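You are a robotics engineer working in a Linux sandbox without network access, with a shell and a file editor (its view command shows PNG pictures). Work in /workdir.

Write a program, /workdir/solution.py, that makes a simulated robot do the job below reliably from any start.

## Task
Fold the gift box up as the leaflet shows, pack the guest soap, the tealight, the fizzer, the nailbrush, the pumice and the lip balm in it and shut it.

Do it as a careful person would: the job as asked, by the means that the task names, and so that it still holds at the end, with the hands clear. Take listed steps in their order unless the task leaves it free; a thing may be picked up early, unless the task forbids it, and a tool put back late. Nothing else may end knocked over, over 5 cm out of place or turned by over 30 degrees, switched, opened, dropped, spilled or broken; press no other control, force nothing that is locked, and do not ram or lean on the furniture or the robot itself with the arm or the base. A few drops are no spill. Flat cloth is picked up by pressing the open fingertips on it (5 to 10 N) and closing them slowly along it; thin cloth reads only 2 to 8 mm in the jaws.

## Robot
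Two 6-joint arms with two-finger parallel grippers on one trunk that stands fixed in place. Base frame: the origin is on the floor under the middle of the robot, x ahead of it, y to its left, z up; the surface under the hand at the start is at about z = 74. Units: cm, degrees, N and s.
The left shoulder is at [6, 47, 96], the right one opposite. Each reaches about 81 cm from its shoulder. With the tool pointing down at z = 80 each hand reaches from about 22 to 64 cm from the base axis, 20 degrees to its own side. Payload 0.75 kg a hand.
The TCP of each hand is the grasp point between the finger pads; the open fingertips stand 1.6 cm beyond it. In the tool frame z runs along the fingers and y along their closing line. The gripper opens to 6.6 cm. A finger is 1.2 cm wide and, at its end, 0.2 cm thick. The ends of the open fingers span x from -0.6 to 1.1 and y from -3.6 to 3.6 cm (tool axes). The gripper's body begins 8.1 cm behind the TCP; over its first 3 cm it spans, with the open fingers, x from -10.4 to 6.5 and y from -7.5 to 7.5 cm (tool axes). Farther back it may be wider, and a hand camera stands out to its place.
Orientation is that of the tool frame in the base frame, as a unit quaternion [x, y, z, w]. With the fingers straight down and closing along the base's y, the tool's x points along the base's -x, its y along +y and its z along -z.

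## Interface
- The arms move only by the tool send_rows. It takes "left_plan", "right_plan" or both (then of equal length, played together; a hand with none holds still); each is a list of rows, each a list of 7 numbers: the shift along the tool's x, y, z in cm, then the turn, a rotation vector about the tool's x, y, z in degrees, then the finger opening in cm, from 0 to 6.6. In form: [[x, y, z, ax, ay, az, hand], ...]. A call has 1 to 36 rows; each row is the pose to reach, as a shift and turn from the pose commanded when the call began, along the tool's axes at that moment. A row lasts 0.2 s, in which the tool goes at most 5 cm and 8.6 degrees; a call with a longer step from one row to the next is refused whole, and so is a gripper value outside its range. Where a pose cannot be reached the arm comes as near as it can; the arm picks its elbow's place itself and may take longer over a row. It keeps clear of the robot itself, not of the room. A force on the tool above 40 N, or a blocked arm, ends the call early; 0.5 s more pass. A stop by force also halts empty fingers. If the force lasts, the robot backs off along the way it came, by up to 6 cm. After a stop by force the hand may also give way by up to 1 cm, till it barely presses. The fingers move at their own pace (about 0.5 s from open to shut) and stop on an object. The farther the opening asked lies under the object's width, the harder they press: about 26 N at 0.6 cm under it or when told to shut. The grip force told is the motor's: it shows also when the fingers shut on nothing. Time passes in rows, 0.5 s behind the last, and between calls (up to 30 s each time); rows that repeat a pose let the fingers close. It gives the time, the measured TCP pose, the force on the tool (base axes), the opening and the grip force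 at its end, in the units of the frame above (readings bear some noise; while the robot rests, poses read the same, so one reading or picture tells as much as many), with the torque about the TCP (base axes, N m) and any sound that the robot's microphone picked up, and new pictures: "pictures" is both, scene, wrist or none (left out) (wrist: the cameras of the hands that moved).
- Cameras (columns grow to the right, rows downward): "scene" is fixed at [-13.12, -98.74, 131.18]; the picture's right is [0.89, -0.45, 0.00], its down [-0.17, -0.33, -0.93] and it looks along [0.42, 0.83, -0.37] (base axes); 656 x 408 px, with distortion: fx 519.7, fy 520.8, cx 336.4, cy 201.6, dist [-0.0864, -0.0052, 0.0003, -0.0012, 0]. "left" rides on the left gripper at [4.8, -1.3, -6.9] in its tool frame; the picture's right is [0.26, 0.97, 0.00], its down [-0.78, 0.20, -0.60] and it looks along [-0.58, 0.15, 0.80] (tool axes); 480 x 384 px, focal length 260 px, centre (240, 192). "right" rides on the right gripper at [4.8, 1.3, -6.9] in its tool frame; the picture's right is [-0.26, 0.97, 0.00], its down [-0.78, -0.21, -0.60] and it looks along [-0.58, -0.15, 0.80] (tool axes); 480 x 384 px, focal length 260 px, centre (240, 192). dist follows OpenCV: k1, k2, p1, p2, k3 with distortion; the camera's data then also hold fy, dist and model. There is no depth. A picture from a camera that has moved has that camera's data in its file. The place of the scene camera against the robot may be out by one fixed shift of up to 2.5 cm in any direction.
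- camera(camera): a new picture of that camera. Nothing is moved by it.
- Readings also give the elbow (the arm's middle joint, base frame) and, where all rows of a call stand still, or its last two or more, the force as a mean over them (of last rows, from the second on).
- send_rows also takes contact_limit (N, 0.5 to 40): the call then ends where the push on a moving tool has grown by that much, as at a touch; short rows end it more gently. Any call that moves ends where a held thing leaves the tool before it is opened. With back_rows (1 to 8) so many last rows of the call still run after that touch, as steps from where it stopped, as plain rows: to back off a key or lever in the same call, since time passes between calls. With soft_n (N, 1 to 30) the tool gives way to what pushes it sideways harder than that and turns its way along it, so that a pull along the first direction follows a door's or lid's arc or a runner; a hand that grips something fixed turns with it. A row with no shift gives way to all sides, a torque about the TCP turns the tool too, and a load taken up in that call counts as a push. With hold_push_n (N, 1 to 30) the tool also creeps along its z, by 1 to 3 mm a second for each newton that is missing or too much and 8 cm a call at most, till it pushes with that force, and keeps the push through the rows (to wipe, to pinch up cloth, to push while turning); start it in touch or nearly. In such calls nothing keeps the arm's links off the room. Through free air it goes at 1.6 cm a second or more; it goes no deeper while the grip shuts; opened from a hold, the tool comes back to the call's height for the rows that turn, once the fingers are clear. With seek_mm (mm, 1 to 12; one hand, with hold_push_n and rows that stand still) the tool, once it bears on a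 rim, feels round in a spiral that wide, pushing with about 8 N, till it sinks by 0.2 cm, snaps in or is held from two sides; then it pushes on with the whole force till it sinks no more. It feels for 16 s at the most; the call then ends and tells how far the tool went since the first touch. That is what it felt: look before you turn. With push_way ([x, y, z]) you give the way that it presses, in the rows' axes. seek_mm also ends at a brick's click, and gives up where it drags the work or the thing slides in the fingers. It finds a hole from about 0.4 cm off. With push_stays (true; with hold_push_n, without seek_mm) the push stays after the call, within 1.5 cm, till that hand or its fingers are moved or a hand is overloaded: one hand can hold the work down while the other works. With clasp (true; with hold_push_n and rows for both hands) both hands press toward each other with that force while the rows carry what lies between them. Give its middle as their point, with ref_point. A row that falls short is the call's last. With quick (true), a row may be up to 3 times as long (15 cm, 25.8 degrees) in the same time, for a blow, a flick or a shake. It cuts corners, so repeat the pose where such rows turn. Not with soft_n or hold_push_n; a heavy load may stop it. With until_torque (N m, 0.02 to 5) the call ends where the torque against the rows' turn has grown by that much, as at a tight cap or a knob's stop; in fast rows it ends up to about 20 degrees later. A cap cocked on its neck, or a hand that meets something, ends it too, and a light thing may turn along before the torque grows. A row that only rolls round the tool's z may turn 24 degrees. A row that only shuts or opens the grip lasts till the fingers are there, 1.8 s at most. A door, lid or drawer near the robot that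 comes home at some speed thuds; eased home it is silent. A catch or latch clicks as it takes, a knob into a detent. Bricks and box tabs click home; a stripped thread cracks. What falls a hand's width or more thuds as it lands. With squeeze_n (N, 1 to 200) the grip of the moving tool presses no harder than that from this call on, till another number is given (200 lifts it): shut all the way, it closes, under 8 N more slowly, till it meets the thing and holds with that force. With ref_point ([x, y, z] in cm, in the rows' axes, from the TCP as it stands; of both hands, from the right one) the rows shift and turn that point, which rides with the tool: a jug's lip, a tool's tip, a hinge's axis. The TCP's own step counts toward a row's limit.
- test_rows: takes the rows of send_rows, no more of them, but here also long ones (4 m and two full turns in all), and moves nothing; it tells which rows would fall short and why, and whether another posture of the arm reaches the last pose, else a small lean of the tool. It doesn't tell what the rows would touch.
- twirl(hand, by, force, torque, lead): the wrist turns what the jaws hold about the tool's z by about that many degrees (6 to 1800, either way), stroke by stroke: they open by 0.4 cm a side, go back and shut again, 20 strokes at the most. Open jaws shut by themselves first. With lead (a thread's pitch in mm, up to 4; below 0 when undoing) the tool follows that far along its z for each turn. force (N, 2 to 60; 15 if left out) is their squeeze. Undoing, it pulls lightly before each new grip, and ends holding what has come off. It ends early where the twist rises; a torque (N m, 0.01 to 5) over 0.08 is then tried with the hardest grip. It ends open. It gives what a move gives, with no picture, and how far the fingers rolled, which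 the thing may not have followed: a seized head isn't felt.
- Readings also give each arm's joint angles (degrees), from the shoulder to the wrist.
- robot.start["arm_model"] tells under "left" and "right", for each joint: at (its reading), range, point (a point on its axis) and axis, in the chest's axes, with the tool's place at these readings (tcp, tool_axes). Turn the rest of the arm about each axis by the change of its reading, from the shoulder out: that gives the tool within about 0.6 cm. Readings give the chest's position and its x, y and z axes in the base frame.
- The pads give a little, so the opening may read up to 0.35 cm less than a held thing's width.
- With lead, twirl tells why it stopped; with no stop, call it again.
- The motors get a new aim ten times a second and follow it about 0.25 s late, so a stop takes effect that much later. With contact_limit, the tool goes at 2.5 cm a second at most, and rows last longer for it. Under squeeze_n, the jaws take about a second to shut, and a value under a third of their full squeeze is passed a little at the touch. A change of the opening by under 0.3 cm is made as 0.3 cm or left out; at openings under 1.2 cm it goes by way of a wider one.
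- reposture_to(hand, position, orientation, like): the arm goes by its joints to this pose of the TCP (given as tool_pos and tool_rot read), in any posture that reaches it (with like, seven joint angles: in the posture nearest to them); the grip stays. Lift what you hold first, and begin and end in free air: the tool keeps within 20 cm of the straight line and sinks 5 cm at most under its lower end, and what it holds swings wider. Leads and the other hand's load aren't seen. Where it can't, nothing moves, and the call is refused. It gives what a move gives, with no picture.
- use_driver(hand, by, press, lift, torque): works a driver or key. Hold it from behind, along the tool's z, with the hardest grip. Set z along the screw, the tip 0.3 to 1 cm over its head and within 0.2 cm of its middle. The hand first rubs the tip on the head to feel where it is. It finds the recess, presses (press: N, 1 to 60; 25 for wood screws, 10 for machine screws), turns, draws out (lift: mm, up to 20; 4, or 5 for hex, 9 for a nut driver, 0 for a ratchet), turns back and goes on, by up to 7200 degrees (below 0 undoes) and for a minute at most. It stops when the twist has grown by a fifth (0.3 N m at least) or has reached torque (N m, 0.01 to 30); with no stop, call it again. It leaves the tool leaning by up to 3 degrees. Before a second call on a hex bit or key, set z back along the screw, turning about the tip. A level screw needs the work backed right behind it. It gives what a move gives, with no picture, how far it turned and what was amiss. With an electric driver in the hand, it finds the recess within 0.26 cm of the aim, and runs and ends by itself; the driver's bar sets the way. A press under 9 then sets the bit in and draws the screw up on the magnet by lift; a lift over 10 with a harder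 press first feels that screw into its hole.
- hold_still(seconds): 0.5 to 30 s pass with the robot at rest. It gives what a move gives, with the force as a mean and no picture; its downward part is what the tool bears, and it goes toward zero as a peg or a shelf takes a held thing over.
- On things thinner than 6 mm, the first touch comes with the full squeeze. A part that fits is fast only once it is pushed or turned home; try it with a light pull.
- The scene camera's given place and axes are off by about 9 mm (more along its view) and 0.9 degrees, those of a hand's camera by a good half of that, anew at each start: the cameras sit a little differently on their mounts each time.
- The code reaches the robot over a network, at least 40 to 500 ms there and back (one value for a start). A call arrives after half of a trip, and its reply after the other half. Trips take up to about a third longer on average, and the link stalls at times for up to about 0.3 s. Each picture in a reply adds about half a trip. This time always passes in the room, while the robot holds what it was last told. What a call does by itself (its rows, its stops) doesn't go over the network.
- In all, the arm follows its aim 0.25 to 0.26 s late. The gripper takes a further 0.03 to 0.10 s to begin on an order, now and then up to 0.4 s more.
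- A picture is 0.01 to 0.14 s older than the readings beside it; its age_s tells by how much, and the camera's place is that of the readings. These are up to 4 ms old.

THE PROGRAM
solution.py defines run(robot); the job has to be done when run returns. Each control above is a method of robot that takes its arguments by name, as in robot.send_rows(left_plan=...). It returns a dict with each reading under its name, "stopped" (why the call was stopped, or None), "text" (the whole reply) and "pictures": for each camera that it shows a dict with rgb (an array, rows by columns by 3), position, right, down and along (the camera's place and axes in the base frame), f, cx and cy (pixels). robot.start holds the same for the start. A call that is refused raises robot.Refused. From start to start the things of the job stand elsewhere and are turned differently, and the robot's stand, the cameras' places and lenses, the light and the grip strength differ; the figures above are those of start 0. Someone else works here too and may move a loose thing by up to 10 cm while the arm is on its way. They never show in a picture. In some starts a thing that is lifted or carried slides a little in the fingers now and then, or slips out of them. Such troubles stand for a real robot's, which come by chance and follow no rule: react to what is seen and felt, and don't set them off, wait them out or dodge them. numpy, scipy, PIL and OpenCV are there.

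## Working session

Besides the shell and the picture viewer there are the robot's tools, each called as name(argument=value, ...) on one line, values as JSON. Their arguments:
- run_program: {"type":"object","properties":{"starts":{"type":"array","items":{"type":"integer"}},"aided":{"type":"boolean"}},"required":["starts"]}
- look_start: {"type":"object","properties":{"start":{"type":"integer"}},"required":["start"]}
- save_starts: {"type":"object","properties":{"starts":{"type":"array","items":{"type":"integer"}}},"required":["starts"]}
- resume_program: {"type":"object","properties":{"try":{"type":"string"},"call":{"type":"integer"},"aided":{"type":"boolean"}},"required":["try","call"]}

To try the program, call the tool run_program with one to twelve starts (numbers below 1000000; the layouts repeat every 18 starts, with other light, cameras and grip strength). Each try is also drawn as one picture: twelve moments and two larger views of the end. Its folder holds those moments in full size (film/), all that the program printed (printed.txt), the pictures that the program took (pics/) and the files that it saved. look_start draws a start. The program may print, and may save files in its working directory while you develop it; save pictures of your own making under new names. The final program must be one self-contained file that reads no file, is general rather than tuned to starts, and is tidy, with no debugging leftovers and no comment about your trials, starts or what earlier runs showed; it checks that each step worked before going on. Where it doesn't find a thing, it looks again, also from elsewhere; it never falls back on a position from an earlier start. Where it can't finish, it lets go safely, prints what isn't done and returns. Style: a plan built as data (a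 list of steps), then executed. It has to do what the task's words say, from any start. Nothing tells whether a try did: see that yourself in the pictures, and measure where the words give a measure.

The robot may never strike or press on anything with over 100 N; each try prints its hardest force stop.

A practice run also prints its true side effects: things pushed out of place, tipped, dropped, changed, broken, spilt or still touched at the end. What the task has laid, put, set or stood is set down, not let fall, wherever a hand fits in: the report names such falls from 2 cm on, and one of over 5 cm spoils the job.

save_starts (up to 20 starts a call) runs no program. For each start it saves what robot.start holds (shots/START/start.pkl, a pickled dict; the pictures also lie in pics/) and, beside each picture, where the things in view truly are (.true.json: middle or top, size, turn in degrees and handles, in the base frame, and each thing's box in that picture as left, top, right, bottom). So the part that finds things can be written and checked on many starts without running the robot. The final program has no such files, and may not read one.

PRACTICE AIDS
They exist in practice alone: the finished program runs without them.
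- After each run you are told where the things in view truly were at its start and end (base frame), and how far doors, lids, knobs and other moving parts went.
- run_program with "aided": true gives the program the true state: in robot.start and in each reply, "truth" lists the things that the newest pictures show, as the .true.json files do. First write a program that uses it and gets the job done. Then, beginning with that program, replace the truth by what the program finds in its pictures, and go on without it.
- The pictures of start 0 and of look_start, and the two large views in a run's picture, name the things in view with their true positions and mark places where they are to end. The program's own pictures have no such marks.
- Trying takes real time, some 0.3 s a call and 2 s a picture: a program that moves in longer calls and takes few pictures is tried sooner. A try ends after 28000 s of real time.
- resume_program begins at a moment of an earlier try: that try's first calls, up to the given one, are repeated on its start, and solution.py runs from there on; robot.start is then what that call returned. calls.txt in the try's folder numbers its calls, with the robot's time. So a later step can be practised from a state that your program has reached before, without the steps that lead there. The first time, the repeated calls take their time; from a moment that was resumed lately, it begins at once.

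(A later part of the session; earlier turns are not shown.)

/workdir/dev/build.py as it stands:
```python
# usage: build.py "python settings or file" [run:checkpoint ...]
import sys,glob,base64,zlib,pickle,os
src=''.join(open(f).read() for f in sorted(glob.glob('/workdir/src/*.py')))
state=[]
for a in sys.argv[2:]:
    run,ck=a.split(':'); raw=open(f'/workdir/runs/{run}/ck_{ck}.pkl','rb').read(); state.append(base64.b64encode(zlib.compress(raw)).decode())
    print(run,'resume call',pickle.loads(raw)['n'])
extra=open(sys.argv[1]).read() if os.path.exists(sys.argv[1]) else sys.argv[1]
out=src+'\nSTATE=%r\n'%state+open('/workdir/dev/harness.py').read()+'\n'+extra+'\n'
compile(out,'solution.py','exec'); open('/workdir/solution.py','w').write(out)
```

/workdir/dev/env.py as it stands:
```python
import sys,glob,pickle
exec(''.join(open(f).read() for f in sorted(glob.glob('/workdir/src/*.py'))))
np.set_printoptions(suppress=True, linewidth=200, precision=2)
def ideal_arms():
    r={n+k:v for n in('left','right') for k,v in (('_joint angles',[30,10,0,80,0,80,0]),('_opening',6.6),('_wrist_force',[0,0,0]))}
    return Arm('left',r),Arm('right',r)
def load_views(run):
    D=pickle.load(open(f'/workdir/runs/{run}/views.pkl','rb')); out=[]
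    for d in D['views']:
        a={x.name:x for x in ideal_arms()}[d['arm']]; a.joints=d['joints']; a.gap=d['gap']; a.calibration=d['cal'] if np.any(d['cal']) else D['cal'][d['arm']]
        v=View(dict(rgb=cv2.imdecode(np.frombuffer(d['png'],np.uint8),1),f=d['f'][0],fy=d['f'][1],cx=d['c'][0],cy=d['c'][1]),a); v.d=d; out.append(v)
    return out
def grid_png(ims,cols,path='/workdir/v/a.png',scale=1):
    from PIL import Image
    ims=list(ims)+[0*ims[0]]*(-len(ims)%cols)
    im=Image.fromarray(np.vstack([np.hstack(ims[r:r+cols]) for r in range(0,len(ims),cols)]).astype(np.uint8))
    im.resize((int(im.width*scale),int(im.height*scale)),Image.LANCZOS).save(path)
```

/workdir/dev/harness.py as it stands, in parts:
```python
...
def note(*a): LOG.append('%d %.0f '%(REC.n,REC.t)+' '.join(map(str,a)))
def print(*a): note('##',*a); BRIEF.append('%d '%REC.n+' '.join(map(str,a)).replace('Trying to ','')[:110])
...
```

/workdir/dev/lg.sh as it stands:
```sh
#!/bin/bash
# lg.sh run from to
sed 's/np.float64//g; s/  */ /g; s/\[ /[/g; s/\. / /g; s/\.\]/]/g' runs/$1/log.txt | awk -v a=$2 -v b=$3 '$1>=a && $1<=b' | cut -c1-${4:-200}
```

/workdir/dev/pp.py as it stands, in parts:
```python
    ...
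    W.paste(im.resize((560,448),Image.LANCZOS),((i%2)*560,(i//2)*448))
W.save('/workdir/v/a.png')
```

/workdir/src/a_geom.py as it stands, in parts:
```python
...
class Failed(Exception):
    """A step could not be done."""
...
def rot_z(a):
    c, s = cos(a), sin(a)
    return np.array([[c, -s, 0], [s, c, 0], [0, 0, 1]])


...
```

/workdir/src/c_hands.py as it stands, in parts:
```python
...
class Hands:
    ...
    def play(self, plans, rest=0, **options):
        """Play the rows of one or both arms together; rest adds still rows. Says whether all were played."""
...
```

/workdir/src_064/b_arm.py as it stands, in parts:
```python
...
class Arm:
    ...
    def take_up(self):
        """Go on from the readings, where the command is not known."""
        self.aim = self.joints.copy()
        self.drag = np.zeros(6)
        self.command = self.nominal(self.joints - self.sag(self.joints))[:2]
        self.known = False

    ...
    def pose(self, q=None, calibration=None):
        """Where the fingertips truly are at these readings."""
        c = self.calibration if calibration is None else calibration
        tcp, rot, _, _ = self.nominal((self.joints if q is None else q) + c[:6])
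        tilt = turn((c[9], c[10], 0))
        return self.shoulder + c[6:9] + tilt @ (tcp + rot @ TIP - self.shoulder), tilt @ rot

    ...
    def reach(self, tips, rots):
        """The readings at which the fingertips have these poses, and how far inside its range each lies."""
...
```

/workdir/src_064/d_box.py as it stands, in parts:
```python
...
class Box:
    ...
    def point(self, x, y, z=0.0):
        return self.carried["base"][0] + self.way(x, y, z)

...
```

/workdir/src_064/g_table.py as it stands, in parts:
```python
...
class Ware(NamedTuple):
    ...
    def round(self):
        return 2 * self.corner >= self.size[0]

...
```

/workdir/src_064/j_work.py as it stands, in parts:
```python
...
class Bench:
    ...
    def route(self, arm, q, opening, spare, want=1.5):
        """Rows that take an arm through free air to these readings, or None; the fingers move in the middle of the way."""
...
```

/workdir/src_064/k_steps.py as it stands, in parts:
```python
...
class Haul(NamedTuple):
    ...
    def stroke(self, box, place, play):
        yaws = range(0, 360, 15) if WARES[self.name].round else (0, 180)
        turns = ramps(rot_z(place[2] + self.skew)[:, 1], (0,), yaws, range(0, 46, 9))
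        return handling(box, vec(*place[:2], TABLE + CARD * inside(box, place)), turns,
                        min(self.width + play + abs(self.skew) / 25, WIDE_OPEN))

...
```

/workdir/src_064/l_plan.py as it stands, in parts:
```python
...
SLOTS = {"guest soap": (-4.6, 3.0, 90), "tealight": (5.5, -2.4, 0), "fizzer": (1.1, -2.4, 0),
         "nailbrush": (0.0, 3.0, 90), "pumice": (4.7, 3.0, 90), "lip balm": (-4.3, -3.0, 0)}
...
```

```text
truly, parts that move: gift box right lid wing turns from 90 (shut) to 0 (open) degrees: 0 at the start, 0 to 172 on the way, 87.9 at the end; gift box lid turns from 90 (shut) to 0 (open) degrees: 0 at the start, -1.1 to 95.3 on the way, 95.3 at the end; gift box lid flap turns from 90 (shut) to 0 (open) degrees: 0 at the start, 0 to 121.1 on the way, 84.4 at the end; gift box back wall turns from 90 (shut) to 0 (open) degrees: -0 at the start, -0.5 to 90.6 on the way, 87.5 at the end; gift box right back ear turns from 90 (shut) to 0 (open) degrees: 0 at the start, -78.9 to 166.7 on the way, 89.4 at the end; gift box left lid wing turns from 90 (shut) to 0 (open) degrees: 0 at the start, 0 to 172 on the way, 88.8 at the end; gift box right side turns from 90 (shut) to 0 (open) degrees: 0 at the start, 0 to 161.8 on the way, 89.7 at the end; gift box right front ear turns from 90 (shut) to 0 (open) degrees: -0 at the start, -78.9 to 170.6 on the way, 89.6 at the end
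Trying to pack the tealight: the tealight is not in the fingers.
The box is folded, packed and shut.

start 69: the program ran to its end; ended at 1048 s after 421 calls; force stops 0; side effects: none; picture: runs/064_start69/film.png
truly, at the start (base frame, cm): gift box middle [39.7, 0.5, 74.1], turned 155.0 degrees; guest soap middle [37.5, 29.7, 74.9], turned 149.0 degrees; gift box inside top [39.6, 0.3, 74.3], turned 155.0 degrees; tealight middle [34.0, 36.6, 74.8], turned 114.0 degrees; fizzer middle [48.4, 35.9, 74.9], turned 45.0 degrees; nailbrush middle [35.1, -38.5, 74.9], turned 71.0 degrees; pumice middle [47.9, -30.3, 74.9], turned -123.0 degrees; lip balm middle [60.8, -39.3, 74.9], turned -165.0 degrees; gift box left lid wing middle [41.1, -21.5, 74.1], turned to 0.0 degrees (shut 90.0, open 0.0); gift box right front ear middle [33.5, 14.4, 74.1], turned to -0.0 degrees (shut 90.0, open 0.0); gift box lid middle [31.7, -16.8, 74.1], turned to 0.0 degrees (shut 90.0, open 0.0); gift box wall top middle [45.0, 11.8, 74.1], turned to -0.0 degrees (shut 90.0, open 0.0); gift box inner wall middle [46.1, 14.2, 74.1], turned to 0.0 degrees (shut 90.0, open 0.0); gift box front wall middle [43.8, 9.4, 74.1], turned to -0.0 degrees (shut 90.0, open 0.0); gift box left back ear middle [46.1, -13.2, 74.1], turned to 0.0 degrees (shut 90.0, open 0.0); gift box back wall middle [35.6, -8.4, 74.1], turned to -0.0 degrees (shut 90.0, open 0.0)
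truly, at the end (base frame, cm): gift box middle [37.2, -6.6, 74.1], turned -176.0 degrees; guest soap middle [42.0, -8.9, 75.2], turned -86.0 degrees; gift box inside top [37.2, -6.8, 74.3], turned -176.0 degrees; tealight middle [31.8, -4.4, 75.1], turned 87.0 degrees; fizzer middle [36.0, -3.9, 75.2], turned -13.0 degrees; nailbrush middle [37.0, -9.6, 75.2], turned 94.0 degrees; pumice middle [32.7, -9.9, 75.2], turned 94.0 degrees; lip balm middle [40.9, -3.1, 75.2], turned -40.0 degrees; gift box back wall middle [37.7, -14.1, 76.5], turned to 87.5 degrees (shut 90.0, open 0.0); gift box left back ear middle [44.2, -13.2, 76.5], turned to 89.4 degrees (shut 90.0, open 0.0); gift box right back ear middle [31.2, -14.2, 76.5], turned to 89.4 degrees (shut 90.0, open 0.0); gift box lid middle [37.2, -7.3, 78.5], turned to 95.2 degrees (shut 90.0, open 0.0); gift box left lid wing middle [45.8, -6.5, 76.7], turned to 91.0 degrees (shut 90.0, open 0.0); gift box left side middle [46.3, -5.9, 76.5], turned to 89.7 degrees (shut 90.0, open 0.0); gift box right lid wing middle [28.5, -7.7, 76.7], turned to 87.9 degrees (shut 90.0, open 0.0); gift box right side middle [28.1, -7.3, 76.5], turned to 90.6 degrees (shut 90.0, open 0.0)
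truly, parts that move: gift box left lid wing turns from 90 (shut) to 0 (open) degrees: 0 at the start, 0 to 172 on the way, 91 at the end; gift box right front ear turns from 90 (shut) to 0 (open) degrees: -0 at the start, -78.9 to 164.9 on the way, 89.6 at the end; gift box lid turns from 90 (shut) to 0 (open) degrees: 0 at the start, -1.6 to 95.2 on the way, 95.2 at the end; gift box wall top turns from 90 (shut) to 0 (open) degrees: -0 at the start, -1.6 to 98.3 on the way, 80.3 at the end; gift box inner wall turns from 90 (shut) to 0 (open) degrees: 0 at the start, -1.2 to 109.5 on the way, 98.7 at the end; gift box front wall turns from 90 (shut) to 0 (open) degrees: -0 at the start, -0 to 90.7 on the way, 89.5 at the end; gift box left back ear turns from 90 (shut) to 0 (open) degrees: 0 at the start, -77.5 to 159.5 on the way, 89.4 at the end; gift box back wall turns from 90 (shut) to 0 (open) degrees: -0 at the start, -0.1 to 90.6 on the way, 87.5 at the end
The box is folded, packed and shut.

start 70: the program ran to its end; ended at 1123 s after 449 calls; force stops 0; side effects: none; picture: runs/064_start70/film.png
truly, at the start (base frame, cm): gift box middle [42.5, -7.0, 74.1], turned -145.0 degrees; guest soap middle [44.1, 22.3, 74.9], turned -138.0 degrees; gift box inside top [42.6, -7.2, 74.3], turned -145.0 degrees; tealight middle [34.6, 26.3, 74.8], turned -81.0 degrees; fizzer middle [51.4, 32.5, 74.9], turned -140.0 degrees; nailbrush middle [47.4, -39.9, 74.9], turned 39.0 degrees; pumice middle [62.2, -36.7, 74.9], turned -79.0 degrees; lip balm middle [41.1, -49.8, 74.9], turned -123.0 degrees; gift box inner wall middle [33.9, 5.4, 74.1], turned to 0.0 degrees (shut 90.0, open 0.0); gift box wall top middle [35.4, 3.2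, 74.1], turned to -0.0 degrees (shut 90.0, open 0.0); gift box front wall middle [36.9, 1.0, 74.1], turned to -0.0 degrees (shut 90.0, open 0.0); gift box right back ear middle [38.5, -21.6, 74.1], turned to 0.0 degrees (shut 90.0, open 0.0); gift box left front ear middle [46.3, 7.7, 74.1], turned to -0.0 degrees (shut 90.0, open 0.0); gift box right side middle [33.0, -13.6, 74.1], turned to 0.0 degrees (shut 90.0, open 0.0); gift box right front ear middle [27.3, -5.3, 74.1], turned to -0.0 degrees (shut 90.0, open 0.0); gift box right lid wing middle [44.8, -28.9, 74.1], turned to 0.0 degrees (shut 90.0, open 0.0)
truly, at the end (base frame, cm): gift box inside top [37.7, 7.6, 74.3], turned -161.0 degrees; gift box wall top middle [35.4, 14.5, 78.9], turned to 81.1 degrees (shut 90.0, open 0.0); gift box front wall middle [35.3, 14.8, 76.5], turned to 89.5 degrees (shut 90.0, open 0.0); gift box inner wall middle [35.5, 14.1, 76.6], turned to 97.9 degrees (shut 90.0, open 0.0); gift box lid flap middle [35.6, 13.7, 76.3], turned to 84.9 degrees (shut 90.0, open 0.0); gift box left side middle [46.3, 10.7, 76.5], turned to 89.7 degrees (shut 90.0, open 0.0); gift box lid middle [37.9, 7.1, 78.5], turned to 94.9 degrees (shut 90.0, open 0.0); gift box right lid wing middle [29.5, 4.5, 76.7], turned to 88.2 degrees (shut 90.0, open 0.0); gift box right side middle [29.0, 4.8, 76.5], turned to 89.7 degrees (shut 90.0, open 0.0); gift box back wall middle [40.1, 0.6, 76.5], turned to 87.8 degrees (shut 90.0, open 0.0)
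truly, parts that move: gift box inner wall turns from 90 (shut) to 0 (open) degrees: 0 at the start, 0 to 109.5 on the way, 97.9 at the end; gift box wall top turns from 90 (shut) to 0 (open) degrees: -0 at the start, -0.1 to 98.6 on the way, 81.1 at the end; gift box front wall turns from 90 (shut) to 0 (open) degrees: -0 at the start, -0 to 90.7 on the way, 89.5 at the end; gift box right back ear turns from 90 (shut) to 0 (open) degrees: 0 at the start, -78.9 to 163.7 on the way, 86.5 at the end; gift box left front ear turns from 90 (shut) to 0 (open) degrees: -0 at the start, -77.2 to 163.2 on the way, 89.6 at the end; gift box right side turns from 90 (shut) to 0 (open) degrees: 0 at the start, 0 to 161.7 on the way, 89.7 at the end; gift box right front ear turns from 90 (shut) to 0 (open) degrees: -0 at the start, -78.9 to 166.5 on the way, 89.6 at the end; gift box right lid wing turns from 90 (shut) to 0 (open) degrees: 0 at the start, 0 to 172 on the way, 88.2 at the end
Trying to fold up the near side: the right side stays flat.
The box is folded, packed and shut.

start 71: the program ran to its end; ended at 1097 s after 430 calls; force stops 0; side effects: none; picture: runs/064_start71/film.png
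truly, at the start (base frame, cm): gift box middle [41.2, 0.0, 74.1], turned 38.0 degrees; guest soap middle [30.8, 36.6, 74.9], turned 43.0 degrees; gift box inside top [41.1, 0.1, 74.3], turned 38.0 degrees; tealight middle [45.9, 26.2, 74.8], turned 11.0 degrees; fizzer middle [51.4, 34.4, 74.9], turned -141.0 degrees; nailbrush middle [38.4, -30.1, 74.9], turned 36.0 degrees; pumice middle [49.7, -46.2, 74.9], turned -162.0 degrees; lip balm middle [48.0, -29.7, 74.9], turned -10.0 degrees; gift box lid middle [29.5, 15.0, 74.1], turned to -0.0 degrees (shut 90.0, open 0.0); gift box left side middle [32.1, -7.1, 74.1], turned to 0.0 degrees (shut 90.0, open 0.0); gift box right lid wing middle [37.6, 21.7, 74.1], turned to 0.0 degrees (shut 90.0, open 0.0); gift box back wall middle [35.2, 7.7, 74.1], turned to -0.0 degrees (shut 90.0, open 0.0); gift box lid flap middle [24.1, 21.9, 74.1], turned to 0.0 degrees (shut 90.0, open 0.0); gift box left back ear middle [26.2, 0.6, 74.1], turned to 0.0 degrees (shut 90.0, open 0.0); gift box left front ear middle [38.3, -15.0, 74.1], turned to -0.0 degrees (shut 90.0, open 0.0); gift box right back ear middle [44.3, 14.7, 74.1], turned to 0.0 degrees (shut 90.0, open 0.0)
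truly, at the end (base frame, cm): gift box wall top middle [37.9, -6.5, 78.9], turned to 82.2 degrees (shut 90.0, open 0.0); gift box back wall middle [39.2, 8.0, 76.5], turned to 87.5 degrees (shut 90.0, open 0.0); gift box front wall middle [37.8, -6.9, 76.5], turned to 89.4 degrees (shut 90.0, open 0.0); gift box inner wall middle [37.9, -6.2, 76.6], turned to 96.8 degrees (shut 90.0, open 0.0); gift box lid middle [38.6, 1.2, 78.5], turned to 95.2 degrees (shut 90.0, open 0.0); leaflet middle [72.5, -16.8, 87.3], turned -85.0 degrees
truly, parts that move: gift box lid turns from 90 (shut) to 0 (open) degrees: -0 at the start, -1.7 to 95.2 on the way, 95.2 at the end; gift box left side turns from 90 (shut) to 0 (open) degrees: 0 at the start, 0 to 161.6 on the way, 90.5 at the end; gift box right lid wing turns from 90 (shut) to 0 (open) degrees: 0 at the start, 0 to 172 on the way, 89 at the end; gift box back wall turns from 90 (shut) to 0 (open) degrees: -0 at the start, -0.4 to 90.6 on the way, 87.5 at the end; gift box lid flap turns from 90 (shut) to 0 (open) degrees: 0 at the start, 0 to 124.3 on the way, 84.4 at the end; gift box left back ear turns from 90 (shut) to 0 (open) degrees: 0 at the start, -78.9 to 168.1 on the way, 89.4 at the end; gift box left front ear turns from 90 (shut) to 0 (open) degrees: -0 at the start, -78.9 to 159.6 on the way, 89.6 at the end; gift box right back ear turns from 90 (shut) to 0 (open) degrees: 0 at the start, -78.9 to 147.5 on the way, 89.6 at the end
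Trying to pack the guest soap: the guest soap is not in the fingers.
The box is folded, packed and shut.

start 72: the program ran to its end; ended at 1136 s after 447 calls; force stops 0; side effects: none; picture: runs/064_start72/film.png
truly, at the start (base frame, cm): gift box middle [42.5, 11.0, 74.1], turned 179.0 degrees; guest soap middle [32.1, 39.8, 74.9], turned -34.0 degrees; gift box inside top [42.5, 10.8, 74.3], turned 179.0 degrees; tealight middle [49.9, 47.4, 74.8], turned -75.0 degrees; fizzer middle [41.1, 34.4, 74.9], turned 77.0 degrees; nailbrush middle [54.8, -31.2, 74.9], turned 130.0 degrees; pumice middle [64.9, -18.9, 74.9], turned -116.0 degrees; lip balm middle [36.8, -27.8, 74.9], turned 26.0 degrees; gift box inner wall middle [42.7, 26.1, 74.1], turned to 0.0 degrees (shut 90.0, open 0.0); gift box right front ear middle [31.2, 21.2, 74.1], turned to -0.0 degrees (shut 90.0, open 0.0); gift box wall top middle [42.7, 23.5, 74.1], turned to -0.0 degrees (shut 90.0, open 0.0); gift box front wall middle [42.7, 20.8, 74.1], turned to -0.0 degrees (shut 90.0, open 0.0); gift box right lid wing middle [31.8, -8.2, 74.1], turned to 0.0 degrees (shut 90.0, open 0.0); gift box right back ear middle [30.9, 1.5, 74.1], turned to 0.0 degrees (shut 90.0, open 0.0); gift box lid middle [42.3, -8.0, 74.1], turned to 0.0 degrees (shut 90.0, open 0.0); gift box back wall middle [42.4, 1.2, 74.1], turned to -0.0 degrees (shut 90.0, open 0.0)
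truly, at the end (base frame, cm): gift box middle [37.1, -2.4, 74.1], turned -179.0 degrees; guest soap middle [42.3, -6.2, 75.2], turned -90.0 degrees; gift box inside top [37.1, -2.6, 74.3], turned -179.0 degrees; tealight middle [31.7, 0.0, 75.1], turned -104.0 degrees; fizzer middle [36.5, -0.1, 75.2], turned 31.0 degrees; nailbrush middle [37.2, -5.1, 75.2], turned 90.0 degrees; pumice middle [32.3, -5.7, 75.2], turned 92.0 degrees; lip balm middle [41.9, 0.9, 75.2], turned -78.0 degrees; gift box back wall middle [37.3, -9.9, 76.5], turned to 87.5 degrees (shut 90.0, open 0.0); gift box left back ear middle [43.8, -9.4, 76.5], turned to 89.4 degrees (shut 90.0, open 0.0); gift box wall top middle [36.9, 4.7, 78.9], turned to 80.4 degrees (shut 90.0, open 0.0); gift box lid middle [37.1, -3.1, 78.5], turned to 95.2 degrees (shut 90.0, open 0.0); gift box front wall middle [36.9, 5.0, 76.5], turned to 89.5 degrees (shut 90.0, open 0.0); gift box inner wall middle [36.9, 4.3, 76.7], turned to 98.7 degrees (shut 90.0, open 0.0); gift box left lid wing middle [45.8, -2.7, 76.7], turned to 89.3 degrees (shut 90.0, open 0.0); leaflet middle [70.9, 12.7, 87.3], turned -88.0 degrees
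truly, parts that move: gift box inner wall turns from 90 (shut) to 0 (open) degrees: 0 at the start, -1.2 to 109.5 on the way, 98.7 at the end; gift box right front ear turns from 90 (shut) to 0 (open) degrees: -0 at the start, -78.9 to 165.4 on the way, 89.6 at the end; gift box wall top turns from 90 (shut) to 0 (open) degrees: -0 at the start, -1.6 to 98.7 on the way, 80.4 at the end; gift box front wall turns from 90 (shut) to 0 (open) degrees: -0 at the start, -0 to 90.7 on the way, 89.5 at the end; gift box right lid wing turns from 90 (shut) to 0 (open) degrees: 0 at the start, 0 to 172 on the way, 89.4 at the end; gift box right back ear turns from 90 (shut) to 0 (open) degrees: 0 at the start, -78.9 to 152.7 on the way, 89.4 at the end; gift box lid turns from 90 (shut) to 0 (open) degrees: 0 at the start, -0.1 to 95.2 on the way, 95.2 at the end; gift box back wall turns from 90 (shut) to 0 (open) degrees: -0 at the start, -0.2 to 90.6 on the way, 87.5 at the end
Trying to pack the fizzer: the fizzer is not in the fingers.
The box is folded, packed and shut.

start 73: the program ran to its end; ended at 1171 s after 450 calls; force stops 0; side effects: none; picture: runs/064_start73/film.png
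truly, at the start (base frame, cm): gift box middle [49.9, -15.4, 74.1], turned 14.0 degrees; guest soap middle [50.5, 25.0, 74.9], turned -20.0 degrees; gift box inside top [49.9, -15.2, 74.3], turned 14.0 degrees; tealight middle [46.1, 35.4, 74.8], turned 77.0 degrees; fizzer middle [36.5, 26.5, 74.9], turned -120.0 degrees; nailbrush middle [55.9, -49.7, 74.9], turned -102.0 degrees; pumice middle [34.2, -39.6, 74.9], turned -78.0 degrees; lip balm middle [56.6, -39.7, 74.9], turned 109.0 degrees; gift box left front ear middle [41.2, -27.8, 74.1], turned to -0.0 degrees (shut 90.0, open 0.0); gift box left side middle [38.8, -18.2, 74.1], turned to 0.0 degrees (shut 90.0, open 0.0); gift box wall top middle [53.0, -27.4, 74.1], turned to -0.0 degrees (shut 90.0, open 0.0); gift box front wall middle [52.3, -24.8, 74.1], turned to -0.0 degrees (shut 90.0, open 0.0); gift box inner wall middle [53.6, -30.0, 74.1], turned to 0.0 degrees (shut 90.0, open 0.0); gift box left lid wing middle [35.0, 0.8, 74.1], turned to 0.0 degrees (shut 90.0, open 0.0); gift box lid flap middle [43.1, 11.6, 74.1], turned to 0.0 degrees (shut 90.0, open 0.0); gift box lid middle [45.3, 3.1, 74.1], turned to 0.0 degrees (shut 90.0, open 0.0)
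truly, at the end (base frame, cm): gift box inside top [35.5, 2.2, 74.3], turned -9.0 degrees; gift box back wall middle [36.7, 9.4, 76.5], turned to 87.5 degrees (shut 90.0, open 0.0); gift box wall top middle [34.3, -5.0, 78.9], turned to 80.4 degrees (shut 90.0, open 0.0); gift box front wall middle [34.3, -5.3, 76.5], turned to 89.5 degrees (shut 90.0, open 0.0); gift box lid middle [35.6, 2.7, 78.5], turned to 95.3 degrees (shut 90.0, open 0.0); gift box inner wall middle [34.4, -4.6, 76.7], turned to 98.6 degrees (shut 90.0, open 0.0); gift box left lid wing middle [27.0, 3.9, 76.7], turned to 88.2 degrees (shut 90.0, open 0.0)
truly, parts that move: gift box left front ear turns from 90 (shut) to 0 (open) degrees: -0 at the start, -78.9 to 164.2 on the way, 89.6 at the end; gift box left side turns from 90 (shut) to 0 (open) degrees: 0 at the start, 0 to 160.8 on the way, 90.6 at the end; gift box wall top turns from 90 (shut) to 0 (open) degrees: -0 at the start, -0.6 to 98.4 on the way, 80.4 at the end; gift box front wall turns from 90 (shut) to 0 (open) degrees: -0 at the start, -0 to 90.7 on the way, 89.5 at the end; gift box inner wall turns from 90 (shut) to 0 (open) degrees: 0 at the start, -0.6 to 109.6 on the way, 98.6 at the end; gift box left lid wing turns from 90 (shut) to 0 (open) degrees: 0 at the start, 0 to 172 on the way, 88.2 at the end; gift box lid flap turns from 90 (shut) to 0 (open) degrees: 0 at the start, 0 to 124.2 on the way, 84.4 at the end; gift box lid turns from 90 (shut) to 0 (open) degrees: 0 at the start, -1.5 to 95.3 on the way, 95.3 at the end
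The box is folded, packed and shut.
```

```bash
cd /workdir; cp solution.py final_064.py; ls v | head -50; ls runs/064_start63; ls runs/064_start63/pics | wc -l; ls runs/064_start63/film
```

```text
a.png
b.png
calib.pkl
calib2.pkl
dry_all.txt
scenes0.png
scenes1.png
calls.txt
film
film.png
pics
printed.txt
solution.py
286
00_0s.png
01_36s.png
02_87s.png
03_127s.png
04_179s.png
05_289s.png
06_401s.png
07_625s.png
08_734s.png
09_860s.png
10_1067s.png
11_1215s.png
```

View /workdir/runs/064_start63/film.png

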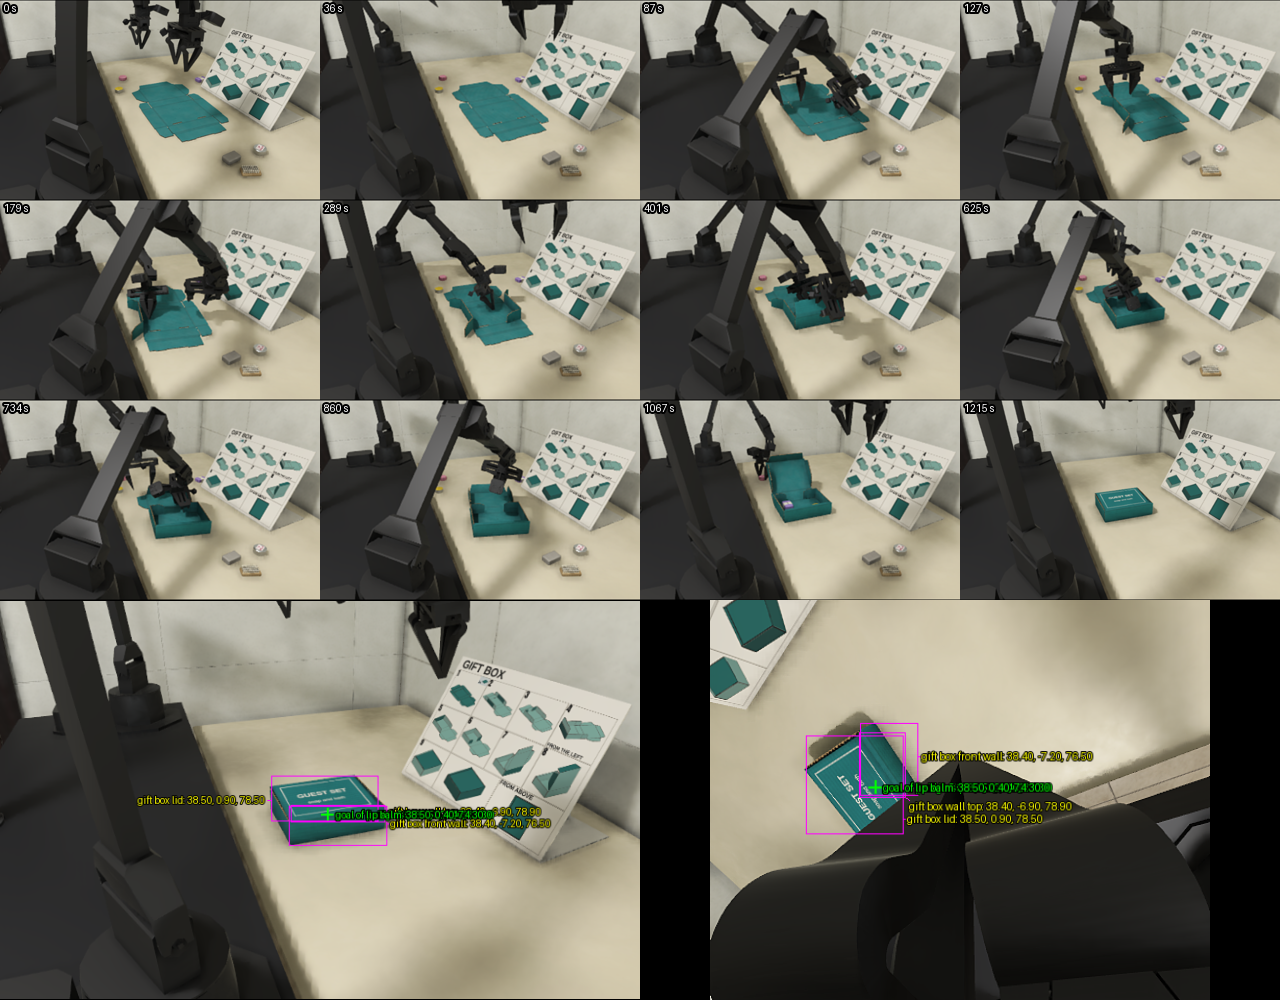

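```bash
cd /workdir && head -5 runs/064_start63/calls.txt; tail -50 runs/064_start63/calls.txt | cut -c1-150; ls runs/064_start63/pics | tail -24
```

```text
1 1.3 s reposture_to
2 2.3 s reposture_to
3 6.2 s send_rows
4 8.7 s send_rows
5 11.6 s send_rows
427 1088.5 s send_rows
428 1090.7 s send_rows
429 1094.7 s send_rows
430 1096.3 s send_rows
431 1100.0 s send_rows
432 1103.0 s send_rows
433 1104.5 s send_rows
434 1106.3 s send_rows
435 1108.0 s send_rows
436 1111.2 s send_rows
437 1112.3 s send_rows
438 1114.5 s send_rows
439 1118.8 s send_rows
440 1120.5 s send_rows
441 1123.5 s send_rows
442 1126.6 s send_rows
443 1128.0 s send_rows
444 1129.8 s send_rows
445 1131.5 s send_rows
446 1134.9 s send_rows
447 1136.0 s send_rows
448 1138.2 s send_rows
449 1142.4 s send_rows
450 1144.1 s send_rows
451 1147.1 s send_rows
452 1149.5 s send_rows
453 1151.8 s send_rows
454 1154.6 s send_rows
455 1156.0 s send_rows
456 1157.9 s send_rows
457 1159.5 s send_rows
458 1164.9 s send_rows
459 1167.2 s send_rows
460 1169.4 s send_rows
461 1170.3 s send_rows
462 1173.3 s send_rows
463 1181.5 s send_rows
464 1184.3 s send_rows
465 1186.7 s send_rows
466 1188.1 s send_rows
467 1189.8 s send_rows
468 1193.8 s send_rows
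469 1196.0 s send_rows
470 1201.3 s send_rows
471 1202.3 s send_rows
472 1203.8 s send_rows
473 1207.0 s send_rows
474 1209.5 s send_rows
475 1212.6 s send_rows
476 1215.3 s send_rows
489_right.json
489_right.png
493_right.json
493_right.png
494_right.json
494_right.png
499_right.json
499_right.png
504_right.json
504_right.png
505_right.json
505_right.png
510_right.json
510_right.png
511_left.json
511_left.png
516_right.json
516_right.png
517_right.json
517_right.png
521_left.json
521_left.png
535_left.json
535_left.png
```

```bash
cd /workdir && cat > dev/packed.py <<'EOF'
# packed.py run: the wrist picture after the last thing was laid, for each start
import sys,glob,cv2,numpy as np
tiles=[]
for d in sorted(glob.glob(f'/workdir/runs/{sys.argv[1]}_start*')):
    p=sorted(glob.glob(d+'/pics/*.png'))
    im=cv2.imread(p[-int(sys.argv[2]) if len(sys.argv)>2 else -4]); im=cv2.resize(im[:300,40:440],(320,240)); cv2.putText(im,d.split('start')[1],(4,20),0,0.7,(0,0,255),2); tiles.append(im)
while len(tiles)%4: tiles.append(0*tiles[0])
cv2.imwrite('/workdir/v/a.png',np.vstack([np.hstack(tiles[i:i+4]) for i in range(0,len(tiles),4)]))
EOF
python dev/packed.py 064 3
```

```text
(no output)
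```

View /workdir/v/a.png

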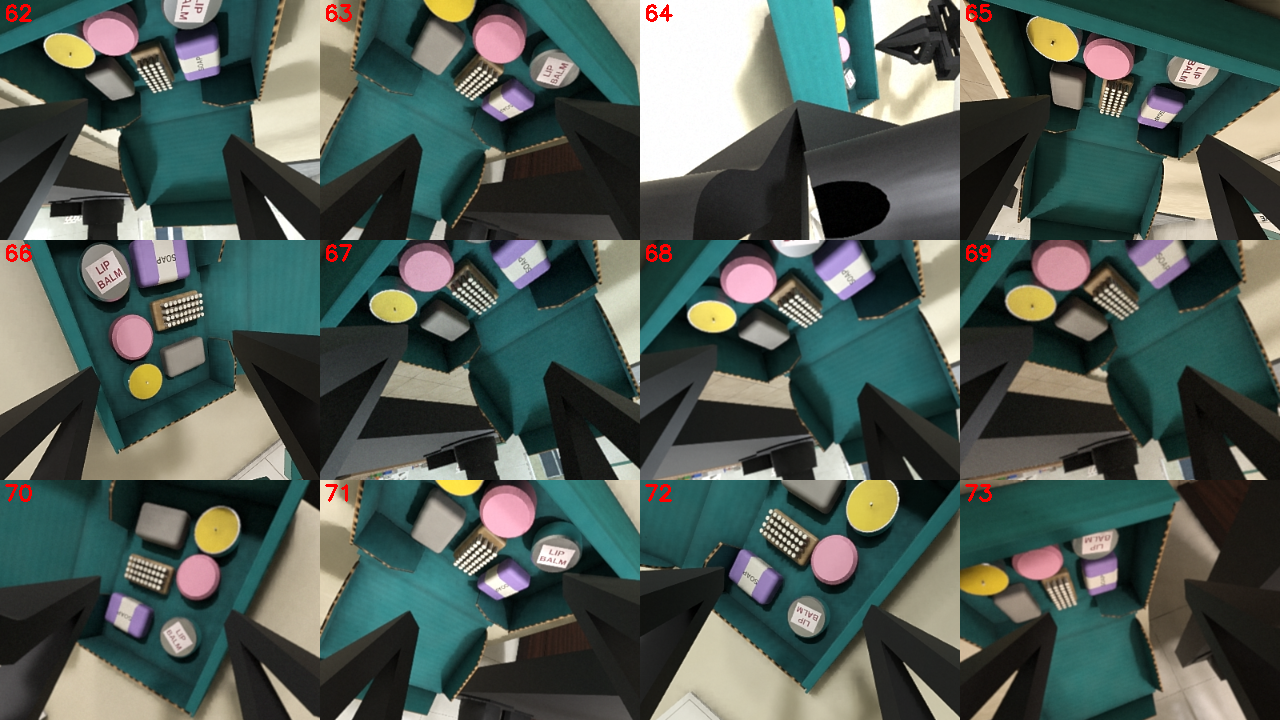

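```bash
cd /workdir && cat > /tmp/lf.py <<'EOF'
import glob,cv2,numpy as np
best=[]
for f in sorted(glob.glob('/workdir/runs/064_start*/pics/*.png')):
    im=cv2.imread(f).astype(int); 
    teal=((im[...,0]+im[...,1])/2-im[...,2]>20).astype(np.uint8)
    n,l,st,_=cv2.connectedComponentsWithStats(teal)
    a=st[1:,4]; k=(a>250)&(a<6000)
    best.append((k.sum(),a[k].sum(),f))
best.sort(reverse=True); print(best[:6])
ims=[cv2.resize(cv2.imread(b[2]),(800,640),interpolation=cv2.INTER_CUBIC) for b in best[:2]]
cv2.imwrite('/workdir/v/a.png',np.hstack(ims))
EOF
python /tmp/lf.py; ls pics | head
```

```text
[(np.int64(13), np.int64(13249), '/workdir/runs/064_start72/pics/483_right.png'), (np.int64(13), np.int64(10595), '/workdir/runs/064_start71/pics/022_right.png'), (np.int64(13), np.int64(8002), '/workdir/runs/064_start64/pics/017_left.png'), (np.int64(13), np.int64(5790), '/workdir/runs/064_start72/pics/017_left.png'), (np.int64(12), np.int64(6524), '/workdir/runs/064_start69/pics/017_left.png'), (np.int64(11), np.int64(10029), '/workdir/runs/064_start70/pics/010_right.png')]
```

View /workdir/v/a.png

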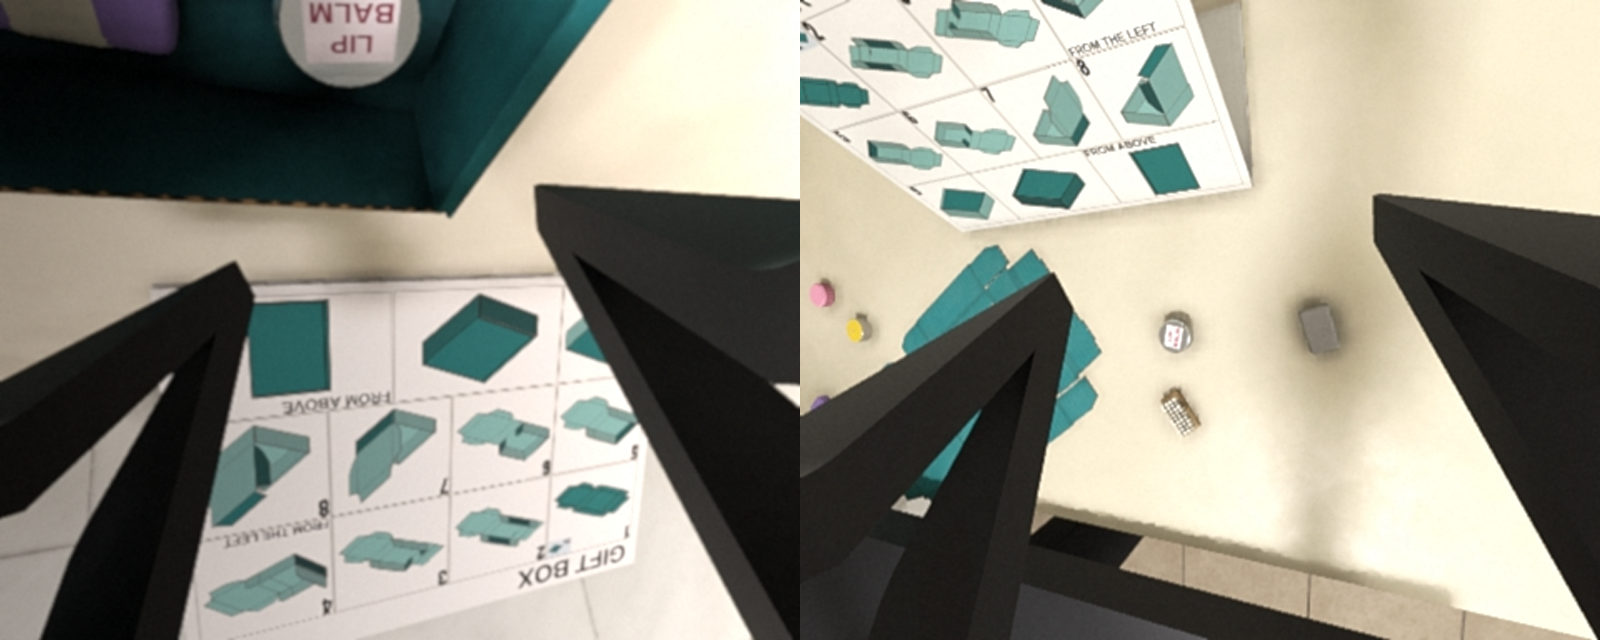

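```bash
cd /workdir && for s in 33 41 50 61; do n=$(grep "not in the fingers" runs/063_start$s/log.txt | head -1 | cut -d' ' -f1); echo "--- $s"; dev/lg.sh 063_start$s $((n-4)) $((n+12)) 150 | grep -v glance; done
```

```text
--- 33
415 1101 == step 16 pack the lip balm
416 1105 sight #109 lip balm True [60.73 -39.8 0 ] [61 -39.6 -165.1] [(2.0)]
419 1115 gap 0.06 of 4.0
419 1115 ## Trying to pack the lip balm: the lip balm is not in the fingers.
424 1128 sight #111 lip balm True [55.8 -38.6 0 ] [56 -38.5 -167.1] [(0.8)]
425 1131 sight #112 lip balm True [55.8 -38.6 0 ] [56 -38.5 -167.1] [(0.8)]
428 1139 gap 3.87 of 4.0
431 1148 gap 3.87 of 4.0
--- 41
389 997 == step 16 pack the lip balm
390 1002 sight #102 lip balm True [29.87 -33.27 0 ] [30.2 -33.7 53.9] [(3.5)]
393 1011 gap 0.00 of 4.0
393 1011 ## Trying to pack the lip balm: the lip balm is not in the fingers.
398 1024 sight #104 lip balm True [31.93 -25.74 0 ] [32.3 -26.4 57.9] [(2.7)]
399 1025 sight #105 lip balm True [32.07 -26.07 0 ] [32.3 -26.4 57.9] [(4.0), (9.5), (10.3)]
402 1033 gap 3.87 of 4.0
405 1043 gap 3.86 of 4.0
--- 50
347 933 == step 13 pack the fizzer
348 936 sight #90 fizzer True [44.6 35.47 0 ] [44.6 35.2 -40.1] [(-0.7)]
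351 948 gap 0.00 of 4.0
351 948 ## Trying to pack the fizzer: the fizzer is not in the fingers.
355 958 sight #92 fizzer True [53.27 30.73 0 ] [52.8 30.2 -42.1] [(-0.0)]
356 960 sight #93 fizzer True [52.87 30.4 0 ] [52.8 30.2 -42.1] [(-0.9)]
359 969 gap 3.89 of 4.0
362 977 gap 3.88 of 4.0
--- 61
334 836 sight #85 guest soap True [48.2 34.14 -2.5 ] [48.6 33.9 -2.2] [(-0.3)]
337 846 gap 0.00 of 3.5
337 846 ## Trying to pack the guest soap: the guest soap is not in the fingers.
341 855 sight #87 guest soap False [48.2 34.14 -2.5 ] [44 26.5 -0.2] [(7.2), (9.4), (10.1)]
342 858 sight #88 guest soap True [43.87 26.6 2.5 ] [44 26.5 -0.2] [(-0.1), (6.4), (9.0)]
343 861 sight #89 guest soap True [43.67 26.67 0 ] [44 26.5 -0.2] [(-0.6), (7.4)]
346 869 gap 3.44 of 3.5
349 876 gap 3.44 of 3.5
```

```bash
cd /workdir && grep -h "Trying to pack\|## pack" runs/*/log.txt runs/064*/printed.txt 2>/dev/null | sed 's/^[0-9 ]*## //; s/Trying to pack the [a-z ]*: //; s/the \(guest soap\|tealight\|fizzer\|nailbrush\|pumice\|lip balm\)/X/' | cut -c1-90 | sort | uniq -c | sort -rn | head -20; grep -l "Trying to pack.*\(left the tool\|slipped\)" runs/*/log.txt; ls runs | wc -l; grep -l "== step 16" runs/*/log.txt | wc -l
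```

```text
     15 X is not in the fingers.
      4 the left hand finds no free way.
      3 X is not found.
      1 no way is found to move X.
125
27
```

```bash
cd /workdir && grep -h "Trying to" runs/06[123]*/log.txt runs/064*/printed.txt 2>/dev/null | sed 's/^[0-9 ]*## //; s/Trying to //; s/(the readings.*//; s/\(guest soap\|tealight\|fizzer\|nailbrush\|pumice\|lip balm\)/X/g; s/row [0-9]*//; s/left\|right/S/g' | cut -c1-130 | sort | uniq -c | sort -rn | head -30; cat dev/pr.py; python dev/pr.py $(cd runs; ls -d 063_start*) 2>&1 | cut -c1-190 | head -100
```

```text
     13 pack the X: the X is not in the fingers.
     11 roll the front wall over and lock it: TEST abort.
      7 roll the front wall over and lock it: stopped in  (S hand): the force on the tool passed its limit at 40 N 
      6 fold the near wing of the lid: the S wing stays flat.
      5 roll the front wall over and lock it: the tabs jam on the base.
      5 fold up the near side: stopped in  (S hand): the force on the tool passed its limit at 40 N 
      5 fold up the near side: it found no way there; nothing moved.
      4 roll the front wall over and lock it: the tabs do not click in.
      4 pack the X: the S hand finds no free way.
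      3 raise the back wall: the box is not made out.
      3 fold up the near side: the finger did not get under the S side.
      2 roll the front wall over and lock it: stopped in  (S hand): the force on the tool passed its limit at 47 N 
      2 roll the front wall over and lock it: no way is found for the hands.
      2 fold the flap of the lid: stopped in  (S hand): the force on the tool passed its limit at 40 N 
      2 fold the far wing of the lid: stopped in  (S hand): the force on the tool passed its limit at 40 N 
      1 turn in the S back ear: the S back ear springs back too far.
      1 roll the front wall over and lock it: the S arm can't reach [36.1 13.3 78.1].
      1 roll the front wall over and lock it: the S arm can't reach [35.6 13.1 77.6].
      1 roll the front wall over and lock it: stopped in  (S hand): the force on the tool passed its limit at 48 N 
      1 roll the front wall over and lock it: stopped in  (S hand): the force on the tool passed its limit at 44 N 
      1 roll the front wall over and lock it: stopped in  (S hand): the force on the tool passed its limit at 42 N 
      1 raise the back wall: the back wall sinks back.
      1 pack the X: no way is found to move the X.
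      1 fold up the near side: the S side stays flat.
      1 fold up the near side: the S side springs back too far.
      1 fold the near wing of the lid: a hand fell short of its path.
      1 fold the far wing of the lid: stopped in  (S hand): the force on the tool passed its limit at 41 N 
      1 clear: it found no way there; nothing moved.
# pr.py runs: every pry with its outcome
exec(open('/workdir/dev/env.py').read())
import re
def tname(p): return p.replace(' wing',' lid wing').replace('flap','lid flap')
tot={}
for run in sys.argv[1:]:
    lines=open(f'/workdir/runs/{run}/log.txt').read().split('\n'); Vs=pickle.load(open(f'/workdir/runs/{run}/views.pkl','rb'))['views']
    L={e['n']:e for e in pickle.load(open(f'/workdir/runs/{run}/log.pkl','rb'))}
    first=Vs[0]['place']; plan=make_plan(Box(first)); step=None; out=''
    for k,l in enumerate(lines):
        m=re.search(r'== step (\d+)',l)
        if m: step=int(m.group(1)); out+='\n   %d:'%step if step in(0,1,4,7,8,9) else ''
        if step not in(0,1,4,7,8,9) or ' miss ' not in l: continue
        n=int(l.split()[0]); e=L[n]; plans=[v for kk,v in e['kw'].items() if kk.endswith('_plan') and v[-1][6]>6]
        if not plans or len(plans[0])<14 or ' miss ' not in lines[k-1] or int(lines[k-1].split()[0])!=n-1: continue
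        if len([x for kk,x in L[n-1]['kw'].items() if kk.endswith('_plan')][0])<5 or not L[n+1]['pics']: continue
        g=lambda s:np.array(re.search(r'miss \[(.*?)\]',s).group(1).split(),float)
        panel='front wall' if step==4 else plan[step].arguments[0]
        v=[v for v in Vs if v['n']>n and 'post' in v][:2]; v=[x for x in v if tname(panel) in x['fresh']] or v
        true=v[0]['truth'].get(tname(panel),{}).get('now',np.nan); est=v[0]['post'][1][panel]
        ax=1 if step in(4,8) else 0; sg=-1 if (step==4 or side_of(panel)<0) else 1
        a,b=g(lines[k-1]),g(l)
        out+=' [%d e%+.1f z%+.1f > %+.1f z%+.1f = %.0f/%.0f]'%(n,sg*a[ax],a[2],sg*b[ax],b[2],true,est)
        tot.setdefault(step,[]).append(true>(2.5 if step==4 else 3))
    print(run[-7:],out.replace('\n  ',' '))
print({k:'%d/%d'%(sum(v),len(v)) for k,v in tot.items()})
start33   0: [28 e-0.1 z-0.0 > -1.9 z+0.8 = 0/-7] [32 e-0.2 z-0.1 > -2.1 z+0.8 = 6/-4] [36 e-0.2 z-0.0 > -1.4 z+0.3 = 23/14]  1: [70 e+0.0 z+0.1 > -0.2 z+0.5 = 16/14]  4:  7: [193 e-0.1 z-0.
start35   0: [27 e-0.0 z+0.1 > -1.1 z+0.9 = 1/2] [31 e-0.0 z+0.1 > -1.2 z+0.9 = 7/8]  1: [67 e-0.2 z+0.1 > -0.3 z+0.5 = 15/13]  4:  7: [221 e-0.1 z+0.1 > -3.2 z-0.5 = 4/2] [225 e-0.1 z+0.1 >
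start37   0: [35 e-0.2 z-0.0 > -0.4 z+0.2 = 15/12]  1: [74 e+0.1 z+0.0 > +0.0 z+0.2 = 14/13]  4:  7: [224 e+0.0 z+0.1 > +0.1 z+0.2 = 13/10]  8: [247 e-0.1 z+0.0 > -0.1 z+0.2 = 14/11]  9: [27
start41   0: [37 e-0.1 z+0.0 > +0.1 z-0.3 = 9/7]  1: [80 e-0.1 z+0.1 > -0.2 z+0.3 = 14/13]  4:  7: [221 e-0.0 z-0.1 > -3.4 z-0.0 = 10/5]  8: [244 e-0.0 z-0.0 > -1.5 z+0.7 = 3/3] [248 e-0.1 z
start44   0: [42 e-0.1 z-0.0 > +0.2 z-0.4 = 7/6] [48 e-0.2 z-0.0 > -0.8 z+0.5 = 22/19]  1: [90 e-0.1 z+0.0 > -0.1 z+0.3 = 14/12]  4:  7: [229 e-0.1 z-0.0 > -3.4 z-0.4 = 2/1] [233 e-0.1 z-0.1
start46   0: [37 e-0.0 z-0.0 > +0.1 z-0.3 = 9/8]  1: [69 e-0.2 z+0.1 > -0.1 z+0.1 = 12/10]  4:  7: [209 e-0.0 z+0.1 > -0.0 z+0.3 = 13/12]  8: [231 e-0.0 z+0.1 > -0.1 z+0.3 = 14/12]  9: [263 
start48   0: [28 e-0.2 z+0.0 > -1.6 z+0.8 = 0/-0] [32 e-0.1 z-0.0 > +0.1 z-0.1 = 9/11]  1: [68 e-0.0 z+0.1 > -5.8 z-0.3 = 9/10]  4:
start50   0: [36 e-0.4 z+0.0 > -0.1 z-0.5 = 8/7]  1: [77 e+0.1 z+0.0 > -0.2 z+0.4 = 15/11]  4:  7: [205 e+0.1 z+0.0 > -2.3 z+0.1 = 11/6]  8: [236 e+0.0 z+0.1 > -1.4 z+0.8 = 11/8]  9: [266 e-
start52   0: [27 e-0.0 z-0.0 > -1.1 z+0.8 = 0/-7] [31 e-0.2 z+0.1 > -1.2 z+0.7 = 0/-6] [35 e-0.1 z+0.1 > -1.4 z+0.8 = 1/-6] [39 e-0.1 z+0.0 > -1.4 z+0.8 = 2/-3] [43 e-0.1 z+0.1 > -0.3 z+0.1 
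start57   0: [28 e-0.2 z+0.0 > -0.2 z+0.1 = 12/11]  1: [69 e-0.1 z+0.0 > -0.1 z+0.1 = 12/14]  4:  7: [214 e-0.1 z-0.0 > -3.5 z-0.4 = 7/4] [220 e-0.1 z-0.0 > -1.5 z-0.0 = 30/29]  8: [243 e+0.
start58   0: [35 e-0.0 z+0.0 > +0.3 z-0.6 = 6/6] [41 e-0.2 z+0.0 > -0.2 z-0.0 = 15/16]  1: [84 e-0.1 z+0.1 > -0.3 z+0.5 = 17/16]  4:  7: [231 e-0.0 z+0.0 > -3.0 z-0.1 = 8/4] [237 e-0.0 z+0.0
start61   0: [36 e-0.2 z+0.1 > -0.2 z+0.1 = 12/11]  1: [74 e-0.2 z+0.0 > -6.4 z-0.1 = 8/8]  4:  7: [227 e+0.1 z+0.0 > -3.3 z-0.3 = 3/-1] [231 e-0.1 z+0.0 > -0.2 z-0.1 = 13/13]  8: [253 e-0.0
{0: '15/22', 1: '12/13', 7: '15/19', 8: '14/18', 9: '17/25'}
```

```bash
cd /workdir && cat > exp/drop.py <<'EOF'
SPY=(4,)
_bring=bring; DROPS={}
def bring(b,arm,stroke,T,**options):
    if not DROPS:
        rng=np.random.default_rng(int(abs(FIRST[0]*1000+FIRST[1]*77))); DROPS['x']=0
        for k,ph in zip(rng.permutation(6)[:3],rng.permutation([0.0,0.35,0.6,0.75,0.88,1.0])): DROPS[11+k]=ph
    if STEP in DROPS and options.get('picture'):
        ph=DROPS.pop(STEP); q=arm.reach(*stroke.pose(stroke.touches[0],T))[0]
        rows=b.route(arm,q,0.01,1.5)
        if rows:
            b.play({arm:rows[:int(round(ph*len(rows)))]}); g=arm.gap
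            b.play({arm:[(arm.aim,min(g+1.0,6.6))]*3+[(arm.aim,0.01)]*3},pictures='both'); name=list(SLOTS)[STEP-11]; t=REC.fresh.get(name)
            R=rot_z(b.box.place[2]); note('DROP',name,ph,'hand',((arm.pose()[0]-b.box.point(0,0))@R).round(1),'now',t and ((np.array(t['centre'])+OFF*(1,1,0)-b.box.point(0,0))@R).round(1))
            arm.take_up(); raise Failed('TEST drop %.2f'%ph)
    _bring(b,arm,stroke,T,**options)
EOF
python dev/build.py exp/drop.py && python -c "import solution"
```

```text
(no output)
```

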